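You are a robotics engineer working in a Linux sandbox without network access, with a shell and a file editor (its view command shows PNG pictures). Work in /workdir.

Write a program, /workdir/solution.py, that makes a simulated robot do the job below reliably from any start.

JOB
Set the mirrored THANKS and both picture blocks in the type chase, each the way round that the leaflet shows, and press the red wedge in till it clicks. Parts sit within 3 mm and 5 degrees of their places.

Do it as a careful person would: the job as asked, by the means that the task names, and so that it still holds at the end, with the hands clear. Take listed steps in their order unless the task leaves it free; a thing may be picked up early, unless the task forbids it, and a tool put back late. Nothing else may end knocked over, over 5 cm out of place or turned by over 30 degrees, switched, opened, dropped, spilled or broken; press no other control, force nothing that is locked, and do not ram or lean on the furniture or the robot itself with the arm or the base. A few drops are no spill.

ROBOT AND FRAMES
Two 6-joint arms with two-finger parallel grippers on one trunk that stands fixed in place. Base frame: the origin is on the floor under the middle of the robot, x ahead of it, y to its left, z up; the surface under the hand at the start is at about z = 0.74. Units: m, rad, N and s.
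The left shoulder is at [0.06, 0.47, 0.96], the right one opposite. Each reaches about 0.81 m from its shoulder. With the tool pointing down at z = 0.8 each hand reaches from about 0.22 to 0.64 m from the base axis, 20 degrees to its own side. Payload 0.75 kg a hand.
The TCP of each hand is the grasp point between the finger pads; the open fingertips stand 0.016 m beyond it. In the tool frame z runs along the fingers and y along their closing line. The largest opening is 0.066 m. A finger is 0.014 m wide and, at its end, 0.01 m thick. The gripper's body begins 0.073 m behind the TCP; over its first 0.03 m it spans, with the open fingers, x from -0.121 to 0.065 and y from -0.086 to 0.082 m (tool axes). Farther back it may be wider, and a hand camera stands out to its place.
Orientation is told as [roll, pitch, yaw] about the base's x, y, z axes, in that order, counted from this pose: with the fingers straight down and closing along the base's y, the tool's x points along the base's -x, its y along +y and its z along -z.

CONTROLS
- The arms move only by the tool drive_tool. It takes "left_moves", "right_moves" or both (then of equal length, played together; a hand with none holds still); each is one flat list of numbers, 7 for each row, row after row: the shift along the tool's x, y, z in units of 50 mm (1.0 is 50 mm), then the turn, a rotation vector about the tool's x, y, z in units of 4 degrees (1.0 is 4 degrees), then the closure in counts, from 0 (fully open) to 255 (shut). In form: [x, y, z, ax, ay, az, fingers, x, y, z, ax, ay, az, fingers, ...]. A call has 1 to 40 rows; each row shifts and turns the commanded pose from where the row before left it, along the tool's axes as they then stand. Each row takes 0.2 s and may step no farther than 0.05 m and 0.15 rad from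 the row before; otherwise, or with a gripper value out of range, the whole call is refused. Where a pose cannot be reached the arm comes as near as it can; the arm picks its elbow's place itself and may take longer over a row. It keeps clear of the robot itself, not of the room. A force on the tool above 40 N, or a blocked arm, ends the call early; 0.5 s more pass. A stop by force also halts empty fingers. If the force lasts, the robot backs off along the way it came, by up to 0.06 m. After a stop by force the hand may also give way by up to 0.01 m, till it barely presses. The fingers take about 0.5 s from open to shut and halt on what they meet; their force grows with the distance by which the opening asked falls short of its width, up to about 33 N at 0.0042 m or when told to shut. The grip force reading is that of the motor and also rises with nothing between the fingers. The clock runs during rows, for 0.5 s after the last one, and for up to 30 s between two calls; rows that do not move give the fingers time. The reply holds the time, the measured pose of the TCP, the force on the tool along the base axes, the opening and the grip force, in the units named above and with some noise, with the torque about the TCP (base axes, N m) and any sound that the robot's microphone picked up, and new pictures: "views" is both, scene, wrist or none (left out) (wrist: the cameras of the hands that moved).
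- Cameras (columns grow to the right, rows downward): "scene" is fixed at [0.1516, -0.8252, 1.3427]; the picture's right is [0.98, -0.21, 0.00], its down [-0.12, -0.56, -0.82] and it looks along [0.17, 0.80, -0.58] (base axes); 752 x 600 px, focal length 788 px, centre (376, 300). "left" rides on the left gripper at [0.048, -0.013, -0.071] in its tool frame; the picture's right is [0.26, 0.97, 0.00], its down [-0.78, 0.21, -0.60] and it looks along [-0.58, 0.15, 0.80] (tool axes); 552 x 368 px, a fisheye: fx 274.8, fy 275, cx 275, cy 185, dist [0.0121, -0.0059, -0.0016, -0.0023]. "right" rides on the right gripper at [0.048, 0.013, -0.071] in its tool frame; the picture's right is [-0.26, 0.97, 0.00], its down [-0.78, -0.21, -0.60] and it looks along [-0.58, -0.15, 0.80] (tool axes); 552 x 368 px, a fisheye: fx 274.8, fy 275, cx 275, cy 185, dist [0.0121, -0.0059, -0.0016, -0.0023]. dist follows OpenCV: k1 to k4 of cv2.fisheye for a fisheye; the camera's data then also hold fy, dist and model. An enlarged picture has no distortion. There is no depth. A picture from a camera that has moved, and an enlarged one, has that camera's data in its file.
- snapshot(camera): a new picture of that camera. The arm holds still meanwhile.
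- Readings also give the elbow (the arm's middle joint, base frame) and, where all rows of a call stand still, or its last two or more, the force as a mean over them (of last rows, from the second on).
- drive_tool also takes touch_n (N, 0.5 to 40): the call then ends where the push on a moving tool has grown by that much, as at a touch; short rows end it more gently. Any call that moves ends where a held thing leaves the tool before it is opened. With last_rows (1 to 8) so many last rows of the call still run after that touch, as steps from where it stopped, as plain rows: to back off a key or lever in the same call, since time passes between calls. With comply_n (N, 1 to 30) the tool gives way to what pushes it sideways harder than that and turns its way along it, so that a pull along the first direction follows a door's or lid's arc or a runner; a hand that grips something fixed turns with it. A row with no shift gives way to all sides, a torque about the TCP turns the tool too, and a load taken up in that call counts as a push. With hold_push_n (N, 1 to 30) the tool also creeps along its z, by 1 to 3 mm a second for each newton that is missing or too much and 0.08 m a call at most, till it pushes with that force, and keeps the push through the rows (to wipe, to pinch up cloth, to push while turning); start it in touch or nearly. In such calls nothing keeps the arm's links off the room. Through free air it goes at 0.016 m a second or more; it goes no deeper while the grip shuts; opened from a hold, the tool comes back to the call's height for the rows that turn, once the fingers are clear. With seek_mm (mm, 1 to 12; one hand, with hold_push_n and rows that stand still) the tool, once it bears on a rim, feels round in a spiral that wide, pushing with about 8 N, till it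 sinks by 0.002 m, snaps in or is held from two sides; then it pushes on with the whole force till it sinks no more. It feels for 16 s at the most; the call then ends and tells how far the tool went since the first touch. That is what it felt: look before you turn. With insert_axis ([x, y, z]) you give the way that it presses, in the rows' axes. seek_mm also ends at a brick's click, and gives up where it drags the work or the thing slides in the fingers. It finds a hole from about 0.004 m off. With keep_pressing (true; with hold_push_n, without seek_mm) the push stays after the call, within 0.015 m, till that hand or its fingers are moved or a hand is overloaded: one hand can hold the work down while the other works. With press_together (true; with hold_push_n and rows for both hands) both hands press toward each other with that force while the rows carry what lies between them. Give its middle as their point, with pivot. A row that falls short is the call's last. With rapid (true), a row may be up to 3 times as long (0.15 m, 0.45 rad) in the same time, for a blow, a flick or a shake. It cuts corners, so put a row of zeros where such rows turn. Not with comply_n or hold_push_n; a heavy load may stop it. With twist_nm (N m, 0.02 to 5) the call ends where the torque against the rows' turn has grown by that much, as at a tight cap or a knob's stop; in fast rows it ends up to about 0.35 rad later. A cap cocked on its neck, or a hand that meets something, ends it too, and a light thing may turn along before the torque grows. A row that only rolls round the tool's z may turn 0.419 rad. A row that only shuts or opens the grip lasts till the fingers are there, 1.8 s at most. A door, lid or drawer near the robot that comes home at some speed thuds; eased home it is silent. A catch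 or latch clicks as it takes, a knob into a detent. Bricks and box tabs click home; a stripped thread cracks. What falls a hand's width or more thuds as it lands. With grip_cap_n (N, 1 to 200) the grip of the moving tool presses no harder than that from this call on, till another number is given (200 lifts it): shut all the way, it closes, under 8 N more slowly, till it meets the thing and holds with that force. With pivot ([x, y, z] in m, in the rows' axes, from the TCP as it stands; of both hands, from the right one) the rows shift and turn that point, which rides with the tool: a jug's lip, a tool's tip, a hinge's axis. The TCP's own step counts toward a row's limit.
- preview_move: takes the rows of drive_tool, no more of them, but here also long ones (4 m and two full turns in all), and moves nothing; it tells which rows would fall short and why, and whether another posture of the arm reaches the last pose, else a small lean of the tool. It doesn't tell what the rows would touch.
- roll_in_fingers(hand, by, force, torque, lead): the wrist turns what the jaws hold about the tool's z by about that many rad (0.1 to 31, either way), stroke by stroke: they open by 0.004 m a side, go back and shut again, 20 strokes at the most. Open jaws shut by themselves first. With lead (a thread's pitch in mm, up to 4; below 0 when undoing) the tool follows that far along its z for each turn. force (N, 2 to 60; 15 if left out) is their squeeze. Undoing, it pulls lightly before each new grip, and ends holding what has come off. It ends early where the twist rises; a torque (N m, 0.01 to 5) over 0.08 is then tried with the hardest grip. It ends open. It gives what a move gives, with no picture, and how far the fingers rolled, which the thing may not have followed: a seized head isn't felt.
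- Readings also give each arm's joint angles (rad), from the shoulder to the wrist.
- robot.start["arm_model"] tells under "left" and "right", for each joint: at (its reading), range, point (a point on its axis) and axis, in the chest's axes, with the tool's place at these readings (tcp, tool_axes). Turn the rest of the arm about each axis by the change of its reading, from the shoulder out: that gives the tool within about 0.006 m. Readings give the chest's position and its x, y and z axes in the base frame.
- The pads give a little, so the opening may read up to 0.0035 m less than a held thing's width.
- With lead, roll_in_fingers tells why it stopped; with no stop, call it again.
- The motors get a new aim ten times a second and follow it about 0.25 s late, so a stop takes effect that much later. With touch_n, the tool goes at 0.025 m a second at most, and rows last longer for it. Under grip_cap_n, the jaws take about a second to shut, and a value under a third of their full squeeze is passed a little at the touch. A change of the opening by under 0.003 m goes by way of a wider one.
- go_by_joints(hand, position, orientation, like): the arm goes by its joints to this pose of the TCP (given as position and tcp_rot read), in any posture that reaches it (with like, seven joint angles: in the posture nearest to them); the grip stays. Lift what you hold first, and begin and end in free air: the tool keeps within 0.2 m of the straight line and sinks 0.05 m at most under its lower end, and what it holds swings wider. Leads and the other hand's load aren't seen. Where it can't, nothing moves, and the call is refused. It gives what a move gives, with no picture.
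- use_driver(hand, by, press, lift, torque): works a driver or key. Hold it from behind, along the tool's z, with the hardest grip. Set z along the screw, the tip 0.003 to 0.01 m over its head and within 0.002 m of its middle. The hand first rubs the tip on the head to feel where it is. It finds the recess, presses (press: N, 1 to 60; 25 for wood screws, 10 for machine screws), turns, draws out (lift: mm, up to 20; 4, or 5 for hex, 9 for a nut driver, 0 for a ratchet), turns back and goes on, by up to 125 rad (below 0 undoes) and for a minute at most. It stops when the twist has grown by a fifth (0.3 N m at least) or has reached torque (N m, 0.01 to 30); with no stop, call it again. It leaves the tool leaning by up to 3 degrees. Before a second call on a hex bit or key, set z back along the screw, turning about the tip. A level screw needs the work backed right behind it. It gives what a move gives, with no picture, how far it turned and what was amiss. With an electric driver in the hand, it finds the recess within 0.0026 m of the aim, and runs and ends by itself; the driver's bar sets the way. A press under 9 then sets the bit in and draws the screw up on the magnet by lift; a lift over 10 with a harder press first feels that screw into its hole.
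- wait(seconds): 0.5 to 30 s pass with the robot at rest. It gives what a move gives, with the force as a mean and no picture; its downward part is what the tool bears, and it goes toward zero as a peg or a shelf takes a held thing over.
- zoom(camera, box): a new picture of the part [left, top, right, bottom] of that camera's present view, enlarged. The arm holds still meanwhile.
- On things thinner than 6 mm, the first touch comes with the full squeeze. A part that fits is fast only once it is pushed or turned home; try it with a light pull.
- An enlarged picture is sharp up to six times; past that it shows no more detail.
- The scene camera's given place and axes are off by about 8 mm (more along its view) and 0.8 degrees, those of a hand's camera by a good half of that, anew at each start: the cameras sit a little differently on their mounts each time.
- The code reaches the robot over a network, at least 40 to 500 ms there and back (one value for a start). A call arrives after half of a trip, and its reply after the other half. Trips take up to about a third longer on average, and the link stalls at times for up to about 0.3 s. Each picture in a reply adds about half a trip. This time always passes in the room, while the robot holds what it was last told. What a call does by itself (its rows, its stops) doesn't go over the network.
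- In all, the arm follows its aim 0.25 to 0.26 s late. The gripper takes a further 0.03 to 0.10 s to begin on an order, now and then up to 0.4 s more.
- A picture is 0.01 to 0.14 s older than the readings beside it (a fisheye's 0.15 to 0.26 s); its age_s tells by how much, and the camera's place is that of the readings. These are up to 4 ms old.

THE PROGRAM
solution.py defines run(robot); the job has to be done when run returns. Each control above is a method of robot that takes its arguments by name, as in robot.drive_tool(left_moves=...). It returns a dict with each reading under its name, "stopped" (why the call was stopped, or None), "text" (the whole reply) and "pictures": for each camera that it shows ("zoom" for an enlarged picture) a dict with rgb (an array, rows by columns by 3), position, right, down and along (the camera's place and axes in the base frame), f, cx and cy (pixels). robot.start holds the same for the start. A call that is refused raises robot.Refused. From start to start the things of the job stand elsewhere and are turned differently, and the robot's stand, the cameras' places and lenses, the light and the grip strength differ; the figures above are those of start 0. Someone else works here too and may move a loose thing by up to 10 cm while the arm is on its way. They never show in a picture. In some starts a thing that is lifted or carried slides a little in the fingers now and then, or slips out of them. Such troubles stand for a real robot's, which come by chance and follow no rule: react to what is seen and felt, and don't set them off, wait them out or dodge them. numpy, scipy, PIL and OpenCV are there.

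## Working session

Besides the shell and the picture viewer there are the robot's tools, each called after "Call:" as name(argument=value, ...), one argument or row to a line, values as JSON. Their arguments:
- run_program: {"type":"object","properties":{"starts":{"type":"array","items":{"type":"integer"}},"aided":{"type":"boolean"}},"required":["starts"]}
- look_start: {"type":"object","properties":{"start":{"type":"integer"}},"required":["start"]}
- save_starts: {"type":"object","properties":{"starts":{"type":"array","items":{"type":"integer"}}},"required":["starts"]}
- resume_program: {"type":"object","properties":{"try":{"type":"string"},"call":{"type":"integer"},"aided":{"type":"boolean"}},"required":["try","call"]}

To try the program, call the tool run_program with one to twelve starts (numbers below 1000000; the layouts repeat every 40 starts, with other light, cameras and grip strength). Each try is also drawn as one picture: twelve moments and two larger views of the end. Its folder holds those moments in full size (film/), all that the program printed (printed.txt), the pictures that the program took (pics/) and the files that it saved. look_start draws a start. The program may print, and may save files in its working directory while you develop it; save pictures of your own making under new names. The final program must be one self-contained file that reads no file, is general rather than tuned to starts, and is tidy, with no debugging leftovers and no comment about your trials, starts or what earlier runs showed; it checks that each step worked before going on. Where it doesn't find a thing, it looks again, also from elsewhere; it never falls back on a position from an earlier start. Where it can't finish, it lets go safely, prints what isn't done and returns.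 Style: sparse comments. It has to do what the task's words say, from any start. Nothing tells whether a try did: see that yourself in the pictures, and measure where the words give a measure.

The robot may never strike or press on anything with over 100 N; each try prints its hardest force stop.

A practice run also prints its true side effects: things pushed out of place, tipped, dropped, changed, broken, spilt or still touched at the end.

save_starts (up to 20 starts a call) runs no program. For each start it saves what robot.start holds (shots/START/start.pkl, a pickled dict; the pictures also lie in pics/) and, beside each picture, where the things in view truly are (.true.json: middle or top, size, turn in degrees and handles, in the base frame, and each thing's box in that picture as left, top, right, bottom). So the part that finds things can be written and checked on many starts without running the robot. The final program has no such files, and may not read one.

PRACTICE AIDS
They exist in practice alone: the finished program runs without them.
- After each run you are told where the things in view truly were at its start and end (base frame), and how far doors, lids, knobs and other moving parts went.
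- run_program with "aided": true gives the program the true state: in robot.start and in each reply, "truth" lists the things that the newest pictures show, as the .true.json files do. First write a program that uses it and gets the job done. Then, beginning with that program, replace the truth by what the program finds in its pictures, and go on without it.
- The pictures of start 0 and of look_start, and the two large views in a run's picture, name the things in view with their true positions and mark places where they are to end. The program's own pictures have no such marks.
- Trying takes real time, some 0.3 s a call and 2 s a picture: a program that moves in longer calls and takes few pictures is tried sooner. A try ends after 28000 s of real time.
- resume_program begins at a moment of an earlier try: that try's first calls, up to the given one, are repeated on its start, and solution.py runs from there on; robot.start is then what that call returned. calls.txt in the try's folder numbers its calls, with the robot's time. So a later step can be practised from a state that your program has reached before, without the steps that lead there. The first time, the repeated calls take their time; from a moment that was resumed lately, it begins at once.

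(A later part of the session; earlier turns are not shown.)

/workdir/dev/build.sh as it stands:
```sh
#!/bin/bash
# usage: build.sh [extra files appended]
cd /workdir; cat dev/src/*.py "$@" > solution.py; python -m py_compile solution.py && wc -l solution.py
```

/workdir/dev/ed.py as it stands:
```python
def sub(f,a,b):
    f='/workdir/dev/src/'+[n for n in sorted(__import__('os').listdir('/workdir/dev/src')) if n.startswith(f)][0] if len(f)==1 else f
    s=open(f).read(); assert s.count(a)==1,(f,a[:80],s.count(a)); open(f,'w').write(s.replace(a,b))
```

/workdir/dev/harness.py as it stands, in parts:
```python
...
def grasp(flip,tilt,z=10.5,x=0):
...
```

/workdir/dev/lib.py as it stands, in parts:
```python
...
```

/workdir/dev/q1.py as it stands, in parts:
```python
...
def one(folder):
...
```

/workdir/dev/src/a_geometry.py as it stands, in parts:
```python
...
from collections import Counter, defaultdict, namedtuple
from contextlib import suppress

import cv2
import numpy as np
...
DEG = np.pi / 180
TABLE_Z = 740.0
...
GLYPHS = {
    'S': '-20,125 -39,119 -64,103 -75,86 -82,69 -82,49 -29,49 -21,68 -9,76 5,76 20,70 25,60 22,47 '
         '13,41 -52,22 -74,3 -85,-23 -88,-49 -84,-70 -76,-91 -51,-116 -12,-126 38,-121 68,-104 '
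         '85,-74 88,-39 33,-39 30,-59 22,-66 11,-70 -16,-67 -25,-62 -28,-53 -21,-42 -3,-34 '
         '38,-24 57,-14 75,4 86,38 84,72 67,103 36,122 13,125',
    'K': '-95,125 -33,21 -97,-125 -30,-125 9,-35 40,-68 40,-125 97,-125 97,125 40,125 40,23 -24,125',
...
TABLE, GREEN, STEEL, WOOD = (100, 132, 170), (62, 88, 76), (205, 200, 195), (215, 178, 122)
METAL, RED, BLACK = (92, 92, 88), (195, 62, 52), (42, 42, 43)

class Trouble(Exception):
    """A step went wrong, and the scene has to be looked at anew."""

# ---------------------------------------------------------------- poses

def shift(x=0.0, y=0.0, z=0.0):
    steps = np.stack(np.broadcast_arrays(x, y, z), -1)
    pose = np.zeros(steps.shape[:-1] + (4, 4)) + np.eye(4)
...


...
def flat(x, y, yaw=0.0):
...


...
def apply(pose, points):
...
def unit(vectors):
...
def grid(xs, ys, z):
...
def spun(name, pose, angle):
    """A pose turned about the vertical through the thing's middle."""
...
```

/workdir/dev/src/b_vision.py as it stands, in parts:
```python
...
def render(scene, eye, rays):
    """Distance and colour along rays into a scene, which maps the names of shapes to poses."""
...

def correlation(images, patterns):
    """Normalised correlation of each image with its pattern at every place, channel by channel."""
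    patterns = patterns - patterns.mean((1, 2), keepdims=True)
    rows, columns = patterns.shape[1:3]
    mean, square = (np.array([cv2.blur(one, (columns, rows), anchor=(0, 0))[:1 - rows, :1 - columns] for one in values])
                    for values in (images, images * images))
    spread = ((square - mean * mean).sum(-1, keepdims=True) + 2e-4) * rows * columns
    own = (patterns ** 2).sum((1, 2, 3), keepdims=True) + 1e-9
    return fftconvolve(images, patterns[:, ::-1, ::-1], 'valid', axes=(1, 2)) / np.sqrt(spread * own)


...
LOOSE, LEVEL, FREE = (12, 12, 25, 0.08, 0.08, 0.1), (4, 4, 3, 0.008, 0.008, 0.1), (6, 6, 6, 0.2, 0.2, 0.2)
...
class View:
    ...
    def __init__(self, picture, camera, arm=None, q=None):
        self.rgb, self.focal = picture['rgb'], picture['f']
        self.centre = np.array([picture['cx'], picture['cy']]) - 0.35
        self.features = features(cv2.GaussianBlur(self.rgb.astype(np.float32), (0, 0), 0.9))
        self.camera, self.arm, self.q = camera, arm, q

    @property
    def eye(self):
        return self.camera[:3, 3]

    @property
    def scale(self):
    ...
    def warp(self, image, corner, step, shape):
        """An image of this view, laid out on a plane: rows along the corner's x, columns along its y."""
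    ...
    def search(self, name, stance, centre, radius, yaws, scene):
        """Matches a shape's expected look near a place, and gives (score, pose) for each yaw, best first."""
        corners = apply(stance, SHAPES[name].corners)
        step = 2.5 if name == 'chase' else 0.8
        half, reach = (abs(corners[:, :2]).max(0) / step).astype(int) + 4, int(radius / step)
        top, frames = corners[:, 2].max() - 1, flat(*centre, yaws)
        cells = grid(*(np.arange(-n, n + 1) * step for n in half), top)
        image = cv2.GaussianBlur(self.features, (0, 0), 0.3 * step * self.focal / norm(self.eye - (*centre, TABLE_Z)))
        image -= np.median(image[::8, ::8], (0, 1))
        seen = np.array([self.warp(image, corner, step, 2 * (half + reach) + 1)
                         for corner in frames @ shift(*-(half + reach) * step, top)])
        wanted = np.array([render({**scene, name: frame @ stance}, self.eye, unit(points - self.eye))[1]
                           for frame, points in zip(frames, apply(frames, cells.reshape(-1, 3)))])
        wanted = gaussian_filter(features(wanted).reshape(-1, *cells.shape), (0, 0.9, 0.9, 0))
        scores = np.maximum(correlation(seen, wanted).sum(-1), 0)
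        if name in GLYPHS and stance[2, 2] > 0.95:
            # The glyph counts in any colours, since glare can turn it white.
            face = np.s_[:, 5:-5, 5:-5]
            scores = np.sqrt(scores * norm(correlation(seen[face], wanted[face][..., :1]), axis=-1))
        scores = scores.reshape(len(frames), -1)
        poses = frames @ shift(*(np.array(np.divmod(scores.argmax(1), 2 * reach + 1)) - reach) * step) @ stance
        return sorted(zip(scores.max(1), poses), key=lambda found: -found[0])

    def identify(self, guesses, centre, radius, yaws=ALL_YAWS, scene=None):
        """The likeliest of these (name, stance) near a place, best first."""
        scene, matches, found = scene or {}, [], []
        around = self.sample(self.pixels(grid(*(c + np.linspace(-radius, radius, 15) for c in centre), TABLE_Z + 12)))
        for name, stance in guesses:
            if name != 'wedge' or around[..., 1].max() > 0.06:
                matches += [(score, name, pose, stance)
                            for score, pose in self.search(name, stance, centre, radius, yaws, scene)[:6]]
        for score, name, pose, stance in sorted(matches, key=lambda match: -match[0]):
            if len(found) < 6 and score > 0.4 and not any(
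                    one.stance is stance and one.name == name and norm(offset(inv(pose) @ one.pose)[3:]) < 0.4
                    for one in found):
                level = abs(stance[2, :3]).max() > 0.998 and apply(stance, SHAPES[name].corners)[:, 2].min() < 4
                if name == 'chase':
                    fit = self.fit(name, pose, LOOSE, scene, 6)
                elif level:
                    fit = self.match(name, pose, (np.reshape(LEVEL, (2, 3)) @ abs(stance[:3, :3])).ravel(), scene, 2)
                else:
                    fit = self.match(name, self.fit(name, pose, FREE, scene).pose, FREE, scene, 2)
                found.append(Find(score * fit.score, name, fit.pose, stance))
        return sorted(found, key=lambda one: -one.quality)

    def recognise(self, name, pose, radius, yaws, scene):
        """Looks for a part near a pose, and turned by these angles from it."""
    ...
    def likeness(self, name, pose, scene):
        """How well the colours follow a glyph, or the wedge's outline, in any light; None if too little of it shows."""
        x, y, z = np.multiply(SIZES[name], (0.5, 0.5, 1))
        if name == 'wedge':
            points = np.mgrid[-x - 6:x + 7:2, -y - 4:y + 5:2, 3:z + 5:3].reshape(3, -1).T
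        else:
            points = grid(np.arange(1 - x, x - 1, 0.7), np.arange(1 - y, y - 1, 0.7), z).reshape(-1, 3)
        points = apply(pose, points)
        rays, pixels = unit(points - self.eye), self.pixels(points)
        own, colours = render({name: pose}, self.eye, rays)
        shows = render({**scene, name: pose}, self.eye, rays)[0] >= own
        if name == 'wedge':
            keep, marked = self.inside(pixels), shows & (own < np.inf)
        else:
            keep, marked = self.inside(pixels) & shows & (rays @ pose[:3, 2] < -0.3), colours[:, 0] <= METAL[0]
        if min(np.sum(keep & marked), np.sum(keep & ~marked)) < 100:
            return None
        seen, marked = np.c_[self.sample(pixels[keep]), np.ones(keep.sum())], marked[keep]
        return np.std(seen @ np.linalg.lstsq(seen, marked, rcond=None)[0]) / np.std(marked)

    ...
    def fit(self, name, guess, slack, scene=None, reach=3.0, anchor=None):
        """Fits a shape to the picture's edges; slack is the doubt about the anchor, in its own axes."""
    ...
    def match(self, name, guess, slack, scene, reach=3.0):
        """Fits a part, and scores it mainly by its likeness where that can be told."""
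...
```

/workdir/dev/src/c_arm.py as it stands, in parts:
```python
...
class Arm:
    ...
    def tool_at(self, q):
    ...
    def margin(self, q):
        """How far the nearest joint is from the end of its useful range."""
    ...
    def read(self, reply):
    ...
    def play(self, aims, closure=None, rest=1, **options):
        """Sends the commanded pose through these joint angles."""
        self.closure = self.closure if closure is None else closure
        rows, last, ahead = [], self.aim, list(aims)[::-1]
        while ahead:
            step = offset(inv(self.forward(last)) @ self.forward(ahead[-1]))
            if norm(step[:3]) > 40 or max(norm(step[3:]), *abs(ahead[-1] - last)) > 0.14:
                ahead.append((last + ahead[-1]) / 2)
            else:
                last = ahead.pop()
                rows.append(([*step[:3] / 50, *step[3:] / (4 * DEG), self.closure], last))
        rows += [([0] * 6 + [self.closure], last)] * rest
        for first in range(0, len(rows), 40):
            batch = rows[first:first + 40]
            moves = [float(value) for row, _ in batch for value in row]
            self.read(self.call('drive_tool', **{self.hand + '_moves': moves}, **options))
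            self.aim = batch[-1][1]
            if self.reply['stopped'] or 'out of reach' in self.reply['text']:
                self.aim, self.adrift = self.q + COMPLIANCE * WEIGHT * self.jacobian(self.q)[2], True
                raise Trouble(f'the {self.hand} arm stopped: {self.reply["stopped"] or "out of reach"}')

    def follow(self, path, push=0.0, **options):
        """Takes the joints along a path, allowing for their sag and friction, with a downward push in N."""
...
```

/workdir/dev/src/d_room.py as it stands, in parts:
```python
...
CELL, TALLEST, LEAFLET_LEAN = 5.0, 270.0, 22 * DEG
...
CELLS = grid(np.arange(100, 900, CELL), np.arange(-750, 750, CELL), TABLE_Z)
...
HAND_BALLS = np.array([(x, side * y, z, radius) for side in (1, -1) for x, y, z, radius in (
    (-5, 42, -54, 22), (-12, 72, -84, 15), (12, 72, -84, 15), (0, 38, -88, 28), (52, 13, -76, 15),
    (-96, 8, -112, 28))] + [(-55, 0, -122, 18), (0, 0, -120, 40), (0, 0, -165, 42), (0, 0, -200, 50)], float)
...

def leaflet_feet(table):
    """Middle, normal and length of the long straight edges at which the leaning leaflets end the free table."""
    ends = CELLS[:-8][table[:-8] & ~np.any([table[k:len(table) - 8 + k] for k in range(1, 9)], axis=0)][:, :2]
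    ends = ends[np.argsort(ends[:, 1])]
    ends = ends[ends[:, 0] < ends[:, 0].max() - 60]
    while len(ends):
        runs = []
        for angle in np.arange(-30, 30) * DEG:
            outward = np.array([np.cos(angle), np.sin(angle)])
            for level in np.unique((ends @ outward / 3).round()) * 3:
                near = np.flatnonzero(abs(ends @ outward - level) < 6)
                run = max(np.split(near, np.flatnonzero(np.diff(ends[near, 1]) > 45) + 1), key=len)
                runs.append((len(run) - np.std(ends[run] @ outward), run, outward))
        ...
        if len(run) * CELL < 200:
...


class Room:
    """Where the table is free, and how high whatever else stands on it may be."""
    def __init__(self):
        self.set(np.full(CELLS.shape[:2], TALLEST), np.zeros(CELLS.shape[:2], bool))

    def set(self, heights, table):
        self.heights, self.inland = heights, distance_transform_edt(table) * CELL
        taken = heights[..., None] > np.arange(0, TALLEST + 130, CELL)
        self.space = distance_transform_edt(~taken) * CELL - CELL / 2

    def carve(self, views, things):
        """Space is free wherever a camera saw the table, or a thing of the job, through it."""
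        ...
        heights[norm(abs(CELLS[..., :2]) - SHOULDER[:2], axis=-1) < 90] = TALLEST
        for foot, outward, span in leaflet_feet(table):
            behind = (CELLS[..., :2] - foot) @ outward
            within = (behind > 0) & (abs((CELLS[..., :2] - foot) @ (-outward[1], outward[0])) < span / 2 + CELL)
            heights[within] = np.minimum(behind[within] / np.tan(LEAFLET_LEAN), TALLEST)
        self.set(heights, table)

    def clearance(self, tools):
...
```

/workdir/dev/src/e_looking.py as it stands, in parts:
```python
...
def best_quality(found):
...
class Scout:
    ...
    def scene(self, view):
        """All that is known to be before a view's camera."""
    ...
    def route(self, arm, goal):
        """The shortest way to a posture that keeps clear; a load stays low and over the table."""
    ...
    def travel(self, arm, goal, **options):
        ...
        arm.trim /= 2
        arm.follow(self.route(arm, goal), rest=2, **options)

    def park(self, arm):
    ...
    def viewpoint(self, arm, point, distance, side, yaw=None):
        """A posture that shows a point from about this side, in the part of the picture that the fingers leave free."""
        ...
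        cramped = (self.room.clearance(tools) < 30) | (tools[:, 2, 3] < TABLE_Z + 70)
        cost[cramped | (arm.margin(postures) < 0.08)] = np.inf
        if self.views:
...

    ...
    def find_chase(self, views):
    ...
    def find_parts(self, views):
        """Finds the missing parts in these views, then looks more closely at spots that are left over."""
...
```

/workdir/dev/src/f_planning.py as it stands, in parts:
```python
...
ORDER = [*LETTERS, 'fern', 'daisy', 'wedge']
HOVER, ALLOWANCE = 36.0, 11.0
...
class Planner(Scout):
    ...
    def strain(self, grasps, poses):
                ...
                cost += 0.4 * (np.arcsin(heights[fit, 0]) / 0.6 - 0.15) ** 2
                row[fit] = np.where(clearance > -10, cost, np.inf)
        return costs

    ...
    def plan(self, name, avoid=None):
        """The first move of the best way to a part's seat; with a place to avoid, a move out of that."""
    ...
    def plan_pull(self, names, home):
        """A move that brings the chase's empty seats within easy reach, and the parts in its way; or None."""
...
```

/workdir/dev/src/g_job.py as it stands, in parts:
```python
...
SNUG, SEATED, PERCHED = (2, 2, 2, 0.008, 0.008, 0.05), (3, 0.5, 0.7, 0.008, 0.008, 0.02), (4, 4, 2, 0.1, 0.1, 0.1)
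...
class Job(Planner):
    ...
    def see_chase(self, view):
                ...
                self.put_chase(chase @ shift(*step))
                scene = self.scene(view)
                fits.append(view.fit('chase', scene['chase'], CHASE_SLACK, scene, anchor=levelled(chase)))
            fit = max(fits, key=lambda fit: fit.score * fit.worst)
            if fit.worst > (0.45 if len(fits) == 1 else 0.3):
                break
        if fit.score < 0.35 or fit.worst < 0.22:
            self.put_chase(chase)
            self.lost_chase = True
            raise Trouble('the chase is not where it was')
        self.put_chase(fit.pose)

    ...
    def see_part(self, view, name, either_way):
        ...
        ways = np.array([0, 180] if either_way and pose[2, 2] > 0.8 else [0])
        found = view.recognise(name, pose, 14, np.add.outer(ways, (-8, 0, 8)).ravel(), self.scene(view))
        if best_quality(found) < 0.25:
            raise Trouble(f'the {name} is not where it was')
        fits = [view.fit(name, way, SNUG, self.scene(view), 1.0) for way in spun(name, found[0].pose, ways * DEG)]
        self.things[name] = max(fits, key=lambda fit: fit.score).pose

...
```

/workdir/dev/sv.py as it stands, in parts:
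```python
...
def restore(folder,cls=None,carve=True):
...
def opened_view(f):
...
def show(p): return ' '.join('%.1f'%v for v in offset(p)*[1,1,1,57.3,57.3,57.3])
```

```bash
cd /workdir && cp -r dev/src dev/src_old7 && python - <<'E'
exec(open('dev/ed.py').read())
sub('a','''

# ---------------------------------------------------------------- poses
''','''

class Blocked(Trouble):
    """An arm could not go where it was sent."""


# ---------------------------------------------------------------- poses
''')
sub('a','from contextlib import suppress\n','from contextlib import suppress\nfrom functools import lru_cache\n')
# memory
sub('b','''def correlation(images, patterns):
    """Normalised correlation of each image with its pattern at every place, channel by channel."""
    patterns = patterns - patterns.mean((1, 2), keepdims=True)
    rows, columns = patterns.shape[1:3]
    mean, square = (np.array([cv2.blur(one, (columns, rows), anchor=(0, 0))[:1 - rows, :1 - columns] for one in values])
                    for values in (images, images * images))
    spread = ((square - mean * mean).sum(-1, keepdims=True) + 2e-4) * rows * columns
    own = (patterns ** 2).sum((1, 2, 3), keepdims=True) + 1e-9
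    return fftconvolve(images, patterns[:, ::-1, ::-1], 'valid', axes=(1, 2)) / np.sqrt(spread * own)
''','''def correlation(image, pattern):
    """Normalised correlation of an image with a pattern at every place, channel by channel."""
    pattern = pattern - pattern.mean((0, 1))
    rows, columns = pattern.shape[:2]
    mean, square = (cv2.blur(values, (columns, rows), anchor=(0, 0))[:1 - rows, :1 - columns]
                    for values in (image, image * image))
    spread = ((square - mean * mean).sum(-1, keepdims=True) + 2e-4) * rows * columns
    own = (pattern ** 2).sum() + 1e-9
    return fftconvolve(image, pattern[::-1, ::-1], 'valid', axes=(0, 1)) / np.sqrt(spread * own)
''')
sub('b','''        self.features = features(cv2.GaussianBlur(self.rgb.astype(np.float32), (0, 0), 0.9))
        self.camera, self.arm, self.q = camera, arm, q
''','''        self.camera, self.arm, self.q = camera, arm, q

    @property
    @lru_cache(maxsize=4)
    def features(self):
        return features(cv2.GaussianBlur(self.rgb.astype(np.float32), (0, 0), 0.9))
''')
s=open('dev/src/b_vision.py').read()
i,k=s.index("        top, frames = corners"),s.index("    def identify(")
s=s[:i]+'''        top, found = corners[:, 2].max() - 1, []
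        cells = grid(*(np.arange(-n, n + 1) * step for n in half), top)
        image = cv2.GaussianBlur(self.features, (0, 0), 0.3 * step * self.focal / norm(self.eye - (*centre, TABLE_Z)))
        image -= np.median(image[::8, ::8], (0, 1))
        for frame in flat(*centre, yaws):
            seen = self.warp(image, frame @ shift(*-(half + reach) * step, top), step, 2 * (half + reach) + 1)
            rays = unit(apply(frame, cells.reshape(-1, 3)) - self.eye)
            wanted = features(render({**scene, name: frame @ stance}, self.eye, rays)[1])
            wanted = gaussian_filter(wanted.reshape(cells.shape), (0.9, 0.9, 0))
            scores = np.maximum(correlation(seen, wanted).sum(-1), 0)
            if name in GLYPHS and stance[2, 2] > 0.95:
                # The glyph counts in any colours, since glare can turn it white.
                scores = np.sqrt(scores * norm(correlation(seen[5:-5, 5:-5], wanted[5:-5, 5:-5, :1]), axis=-1))
            best = np.array(np.unravel_index(scores.argmax(), scores.shape))
            found.append((scores.max(), frame @ shift(*(best - reach) * step) @ stance))
        return sorted(found, key=lambda one: -one[0])

'''+s[k:]
open('dev/src/b_vision.py','w').write(s)
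# glare
sub('b','''        """How well the colours follow a glyph, or the wedge's outline, in any light; None if too little of it shows."""
''','''        """How well the colours follow a glyph, or the wedge's outline; None if that is hidden or washed out."""
''')
sub('b','''        return np.std(seen @ np.linalg.lstsq''','''        if np.percentile(seen[:, 2], 25) > features(GLARE)[2]:
            return None
        return np.std(seen @ np.linalg.lstsq''')
sub('a',"METAL, RED, BLACK = (92, 92, 88), (195, 62, 52), (42, 42, 43)","METAL, RED, BLACK, GLARE = (92, 92, 88), (195, 62, 52), (42, 42, 43), (210, 210, 210)")
sub('g','''        found = view.recognise(name, pose, 14, np.add.outer(ways, (-8, 0, 8)).ravel(), self.scene(view))
        if best_quality(found) < 0.25:
            raise Trouble(f'the {name} is not where it was')
        fits = [view.fit(name, way, SNUG, self.scene(view), 1.0) for way in spun(name, found[0].pose, ways * DEG)]
''','''        scene = self.scene(view)
        found = view.recognise(name, pose, 14, np.add.outer(ways, (-8, 0, 8)).ravel(), scene)
        if best_quality(found) < 0.25:
            # In strong glare the search fails, but the edges still show.
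            found = [view.match(name, pose, LEVEL, scene, 4)]
            if found[0].score < 0.33:
                raise Trouble(f'the {name} is not where it was')
        fits = [view.fit(name, way, SNUG, scene, 1.0) for way in spun(name, found[0].pose, ways * DEG)]
''')
# wall
sub('d','''def leaflet_feet(table):
    """Middle, normal and length of the long straight edges at which the leaning leaflets end the free table."""
    ends = CELLS[:-8][table[:-8] & ~np.any([table[k:len(table) - 8 + k] for k in range(1, 9)], axis=0)][:, :2]
    ends = ends[np.argsort(ends[:, 1])]
    ends = ends[ends[:, 0] < ends[:, 0].max() - 60]
''','''def leaflet_feet(ends):
    """Middle, normal and length of the long straight rows of points at which the leaning leaflets end the table."""
    ends = ends[np.argsort(ends[:, 1])]
''')
sub('d','''        for foot, outward, span in leaflet_feet(table):
''','''        beyond = np.pad(table, ((0, 8), (0, 0)))
        ends = table & ~np.any([beyond[k:k + len(table)] for k in range(1, 9)], axis=0)
        wall = CELLS[int(np.percentile(ends.argmax(0), 93)), 0, 0]
        for foot, outward, span in leaflet_feet(CELLS[ends & (CELLS[..., 0] < wall - 60), :2]):
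''')
sub('d','''        self.set(heights, table)
''','''        heights[CELLS[..., 0] > wall] = np.inf
        self.set(heights, table)
''')
sub('d','''        self.set(np.full(CELLS.shape[:2], TALLEST), np.zeros(CELLS.shape[:2], bool))
''','''        self.unreached = []
        self.set(np.full(CELLS.shape[:2], TALLEST), np.zeros(CELLS.shape[:2], bool))
''')
sub('d','''        taken = heights[..., None] > np.arange(0, TALLEST + 130, CELL)
        self.space = distance_transform_edt(~taken) * CELL - CELL / 2
''','''        levels = np.arange(0, TALLEST + 130, CELL, np.float32)
        beside = np.square([CELL * cv2.distanceTransform(np.uint8(heights <= z), cv2.DIST_L2, 0) for z in levels])
        self.space = np.sqrt(np.dstack([(beside + (levels[:, None, None] - z) ** 2).min(0) for z in levels])) - CELL / 2
''')
s=open('dev/src/d_room.py').read()
s=s.rstrip('\n')+'''

    def barred(self, tools):
        """Whether the hand would be about where it once failed to get."""
        gaps = [norm(apply(tools - tool, HAND_BALLS[:, :3]), axis=-1).max(-1) for tool in self.unreached]
        return np.any(np.less(gaps, 50), axis=0)
'''
open('dev/src/d_room.py','w').write(s)
sub('c','''                raise Trouble(f'the {self.hand} arm stopped: {self.reply["stopped"] or "out of reach"}')
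''','''                if 'left the tool' in str(self.reply['stopped']):
                    raise Trouble(f'the {self.load or "load"} slipped out of the fingers')
                raise Blocked(f'the {self.hand} arm was held up')
''')
sub('e','''        arm.follow(self.route(arm, goal), rest=2, **options)
''','''        path = np.r_[[arm.q], self.route(arm, goal)]
        try:
            arm.follow(path[1:], rest=2, **options)
        except Blocked:
            self.room.unreached.append(arm.tool_at(goal))
            arm.follow(path[norm(path[1:] - arm.q, axis=1).argmin()::-1])
            raise
''')
sub('e',"cost[cramped | (arm.margin(postures) < 0.08)] = np.inf","cost[cramped | self.room.barred(tools) | (arm.margin(postures) < 0.08)] = np.inf")
sub('f',"row[fit] = np.where(clearance > -10, cost, np.inf)","row[fit] = np.where(clearance > -10, cost + 3 * self.room.barred(tools[1]), np.inf)")
E
awk 'length>120{print FILENAME":"FNR": "length}' dev/src/*.py; python - <<'E'
exec(open('/workdir/dev/sv.py').read())
import resource
r=lambda t:print(t,resource.getrusage(resource.RUSAGE_SELF).ru_maxrss//1024,'MB',round(time.process_time(),1))
r('import')
j,T=restore('runs/033_start51',Job,carve=False); r('views')
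print(j.find_chase(j.views[:12])[:2,3]); r('chase')
j.things={'chase':j.things['chase']}; j.room.carve(j.views,j.things); r('carve')
ref=distance_transform_edt(~(j.room.heights[..., None] > np.arange(0, TALLEST + 130, CELL)))*CELL-CELL/2 if 0 else None
j.find_parts(j.views); r('parts'); print(j.missing)
j.plan_pull(ORDER,j.things['chase']); r('pull')
m=j.plan('fern'); r('plan'); print(m.cost)
j.room.unreached.append(shift(z=HOVER)@j.things['fern']@m.twist@m.grasp.pose); m=j.plan('fern'); print(m.cost,m.grasp.tilt)
p=np.r_[j.things['H'][:2,3],750]; a=j.arms[1]
for k in range(2):
    c,q=j.viewpoint(a,p,150,(0,0)); t=a.tool_at(q); print(c,t[:3,3],(apply(t,HAND_BALLS[:,:3])[:,0]+HAND_BALLS[:,3]).max()); j.room.unreached.append(t)
ref=distance_transform_edt(~(j.room.heights[..., None] > np.arange(0, TALLEST + 130, CELL)))*CELL-CELL/2
print(abs(ref-j.room.space).max(),j.room.space.dtype, np.isfinite(Room().space).all(), Room().space.max())
E
time python dev/q1.py 031 032 033
```

```text
import 121 MB 1.8
views 192 MB 2.5
[402.97  91.66]
chase 202 MB 16.3
carve 243 MB 21.0
parts 243 MB 92.1
[]
pull 243 MB 92.9
plan 243 MB 93.2
1.3669144858157765
1.5419023471370032 0.0
0.26411266789175913 [551.87 239.62 820.85] 622.2368131243804
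0.4021993726518328 [541.71 249.78 814.07] 598.7188300869594
2.7807916950450817e-05 float32 True 127.5/workdir/dev/q1.py:8: RuntimeWarning: invalid value encountered in cast
  h=j.room.heights; im=cv2.resize((h/270*255).astype(np.uint8)[::-1,::-1],None,fx=1,fy=1,interpolation=0); im=cv2.cvtColor(im,cv2.COLOR_GRAY2RGB)
/workdir/dev/q1.py:8: RuntimeWarning: invalid value encountered in cast
  h=j.room.heights; im=cv2.resize((h/270*255).astype(np.uint8)[::-1,::-1],None,fx=1,fy=1,interpolation=0); im=cv2.cvtColor(im,cv2.COLOR_GRAY2RGB)

real	1m20.369s
user	2m30.764s
sys	0m2.412s
```

View /workdir/v/h.png

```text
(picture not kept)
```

```bash
cd /workdir && dev/build.sh dev/log.py && python - <<'E'
exec(open('/workdir/dev/sv.py').read())
for f in sorted(glob.glob('runs/033_start48/d/*id_daisy*'))+['runs/033_start48/d/0279_id_fern.pkl','runs/031_start19/d/0191_id_K.pkl','runs/031_start19/d/0189_id_K.pkl','runs/033_start46/d/0283_id_fern.pkl','runs/033_start47/d/0388_id_wedge.pkl','runs/033_start41/d/0102_id_S.pkl']:
    o=opened_view(f); v=o['v']
    if len(o['guesses'])>1: continue
    n,st=o['guesses'][0]; g=flat(*o['centre'],o['yaws'][1])@st
    q=best_quality(v.identify(o['guesses'],o['centre'],o['radius'],o['yaws'],o['scene']))
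    m=v.match(n,g,LEVEL,o['scene'],4); print(f[5:],'q %.2f match %.2f'%(q,m.score),[round(v.fit(n,w,SNUG,o['scene'],1.).score,2) for w in spun(n,m.pose,np.array([0,np.pi]))])
for f in sorted(glob.glob('runs/033*/d/*up_H*')):
    o=opened_view(f); v=o['v']; sc={k:p for k,p in o['scene'].items() if k!='H'}
    p=v.recognise('H',o['guess'],14,[-8,0,8,172,180,188],sc)[0].pose
    s=[v.fit('H',w,SNUG,sc,1.).score for w in spun('H',p,np.array([0,np.pi]))]
    print(f[5:],np.round(s,3),'margin %.3f'%abs(s[0]-s[1]),apply(inv(p),v.eye).round())
E
grep WAYUP runs/033*/log.txt | cut -c6-
```

```text
1824 solution.py
033_start48/d/0315_id_daisy.pkl q 0.51 match 0.71 [np.float64(0.74), np.float64(0.54)]
033_start48/d/0334_id_daisy.pkl q 0.27 match 0.65 [np.float64(0.64), np.float64(0.49)]
033_start48/d/0349_id_daisy.pkl q 0.00 match 0.59 [np.float64(0.59), np.float64(0.46)]
033_start48/d/0364_id_daisy.pkl q 0.58 match 0.79 [np.float64(0.71), np.float64(0.54)]
033_start48/d/0381_id_daisy.pkl q 0.00 match 0.63 [np.float64(0.61), np.float64(0.47)]
033_start48/d/0395_id_daisy.pkl q 0.00 match 0.60 [np.float64(0.59), np.float64(0.46)]
033_start48/d/0409_id_daisy.pkl q 0.64 match 0.81 [np.float64(0.71), np.float64(0.54)]
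033_start48/d/0427_id_daisy.pkl q 0.00 match 0.61 [np.float64(0.61), np.float64(0.46)]
033_start48/d/0279_id_fern.pkl q 0.04 match 0.37 [np.float64(0.57), np.float64(0.39)]
031_start19/d/0191_id_K.pkl q 0.07 match 0.14 [np.float64(0.64), np.float64(0.56)]
031_start19/d/0189_id_K.pkl q 0.07 match 0.15 [np.float64(0.55), np.float64(0.6)]
033_start46/d/0283_id_fern.pkl q 0.00 match 0.00 [np.float64(0.04), np.float64(0.05)]
033_start47/d/0388_id_wedge.pkl q 0.00 match 0.00 [np.float64(0.01), np.float64(0.01)]
033_start41/d/0102_id_S.pkl q 0.00 match 0.00 [np.float64(0.01), np.float64(0.01)]
033_start41/d/0225_up_H.pkl [0.94 0.89] margin 0.051 [ -3.  -5. 156.]
033_start42/d/0173_up_H.pkl [0.96 0.91] margin 0.053 [  5.  -6. 162.]
033_start42/d/0195_up_H.pkl [0.94 0.93] margin 0.017 [-12. -10. 161.]
033_start43/d/0220_up_H.pkl [0.97 0.92] margin 0.050 [ -3.   0. 159.]
033_start44/d/0221_up_H.pkl [0.96 0.91] margin 0.050 [ -2.  -4. 156.]
033_start44/d/0239_up_H.pkl [0.96 0.9 ] margin 0.054 [ -3.  -0. 157.]
033_start45/d/0260_up_H.pkl [0.96 0.91] margin 0.050 [ -1.  -7. 159.]
033_start46/d/0183_up_H.pkl [0.98 0.95] margin 0.031 [ -6. -10. 158.]
033_start46/d/0203_up_H.pkl [0.96 0.91] margin 0.054 [  0.   1. 159.]
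033_start47/d/0229_up_H.pkl [0.97 0.91] margin 0.052 [ -2.  -7. 159.]
033_start48/d/0218_up_H.pkl [0.89 0.84] margin 0.047 [ -6.  -1. 162.]
033_start49/d/0214_up_H.pkl [0.98 0.93] margin 0.051 [  6.  -5. 163.]
033_start50/d/0201_up_H.pkl [0.92 0.87] margin 0.049 [  3.  -6. 160.]
033_start41/log.txt:[225]   WAYUP -21 -21
033_start42/log.txt:[173]   WAYUP 80 80
033_start42/log.txt:[195]   WAYUP 90 90
033_start43/log.txt:[220]   WAYUP 39 38
033_start44/log.txt:[221]   WAYUP -142 -143
033_start44/log.txt:[239]   WAYUP -90 -90
033_start45/log.txt:[260]   WAYUP 120 120
033_start46/log.txt:[183]   WAYUP -101 -101
033_start46/log.txt:[203]   WAYUP 150 150
033_start47/log.txt:[229]   WAYUP -87 -87
033_start48/log.txt:[218]   WAYUP -45 135
033_start49/log.txt:[214]   WAYUP 171 -8
033_start50/log.txt:[201]   WAYUP -154 -155
```

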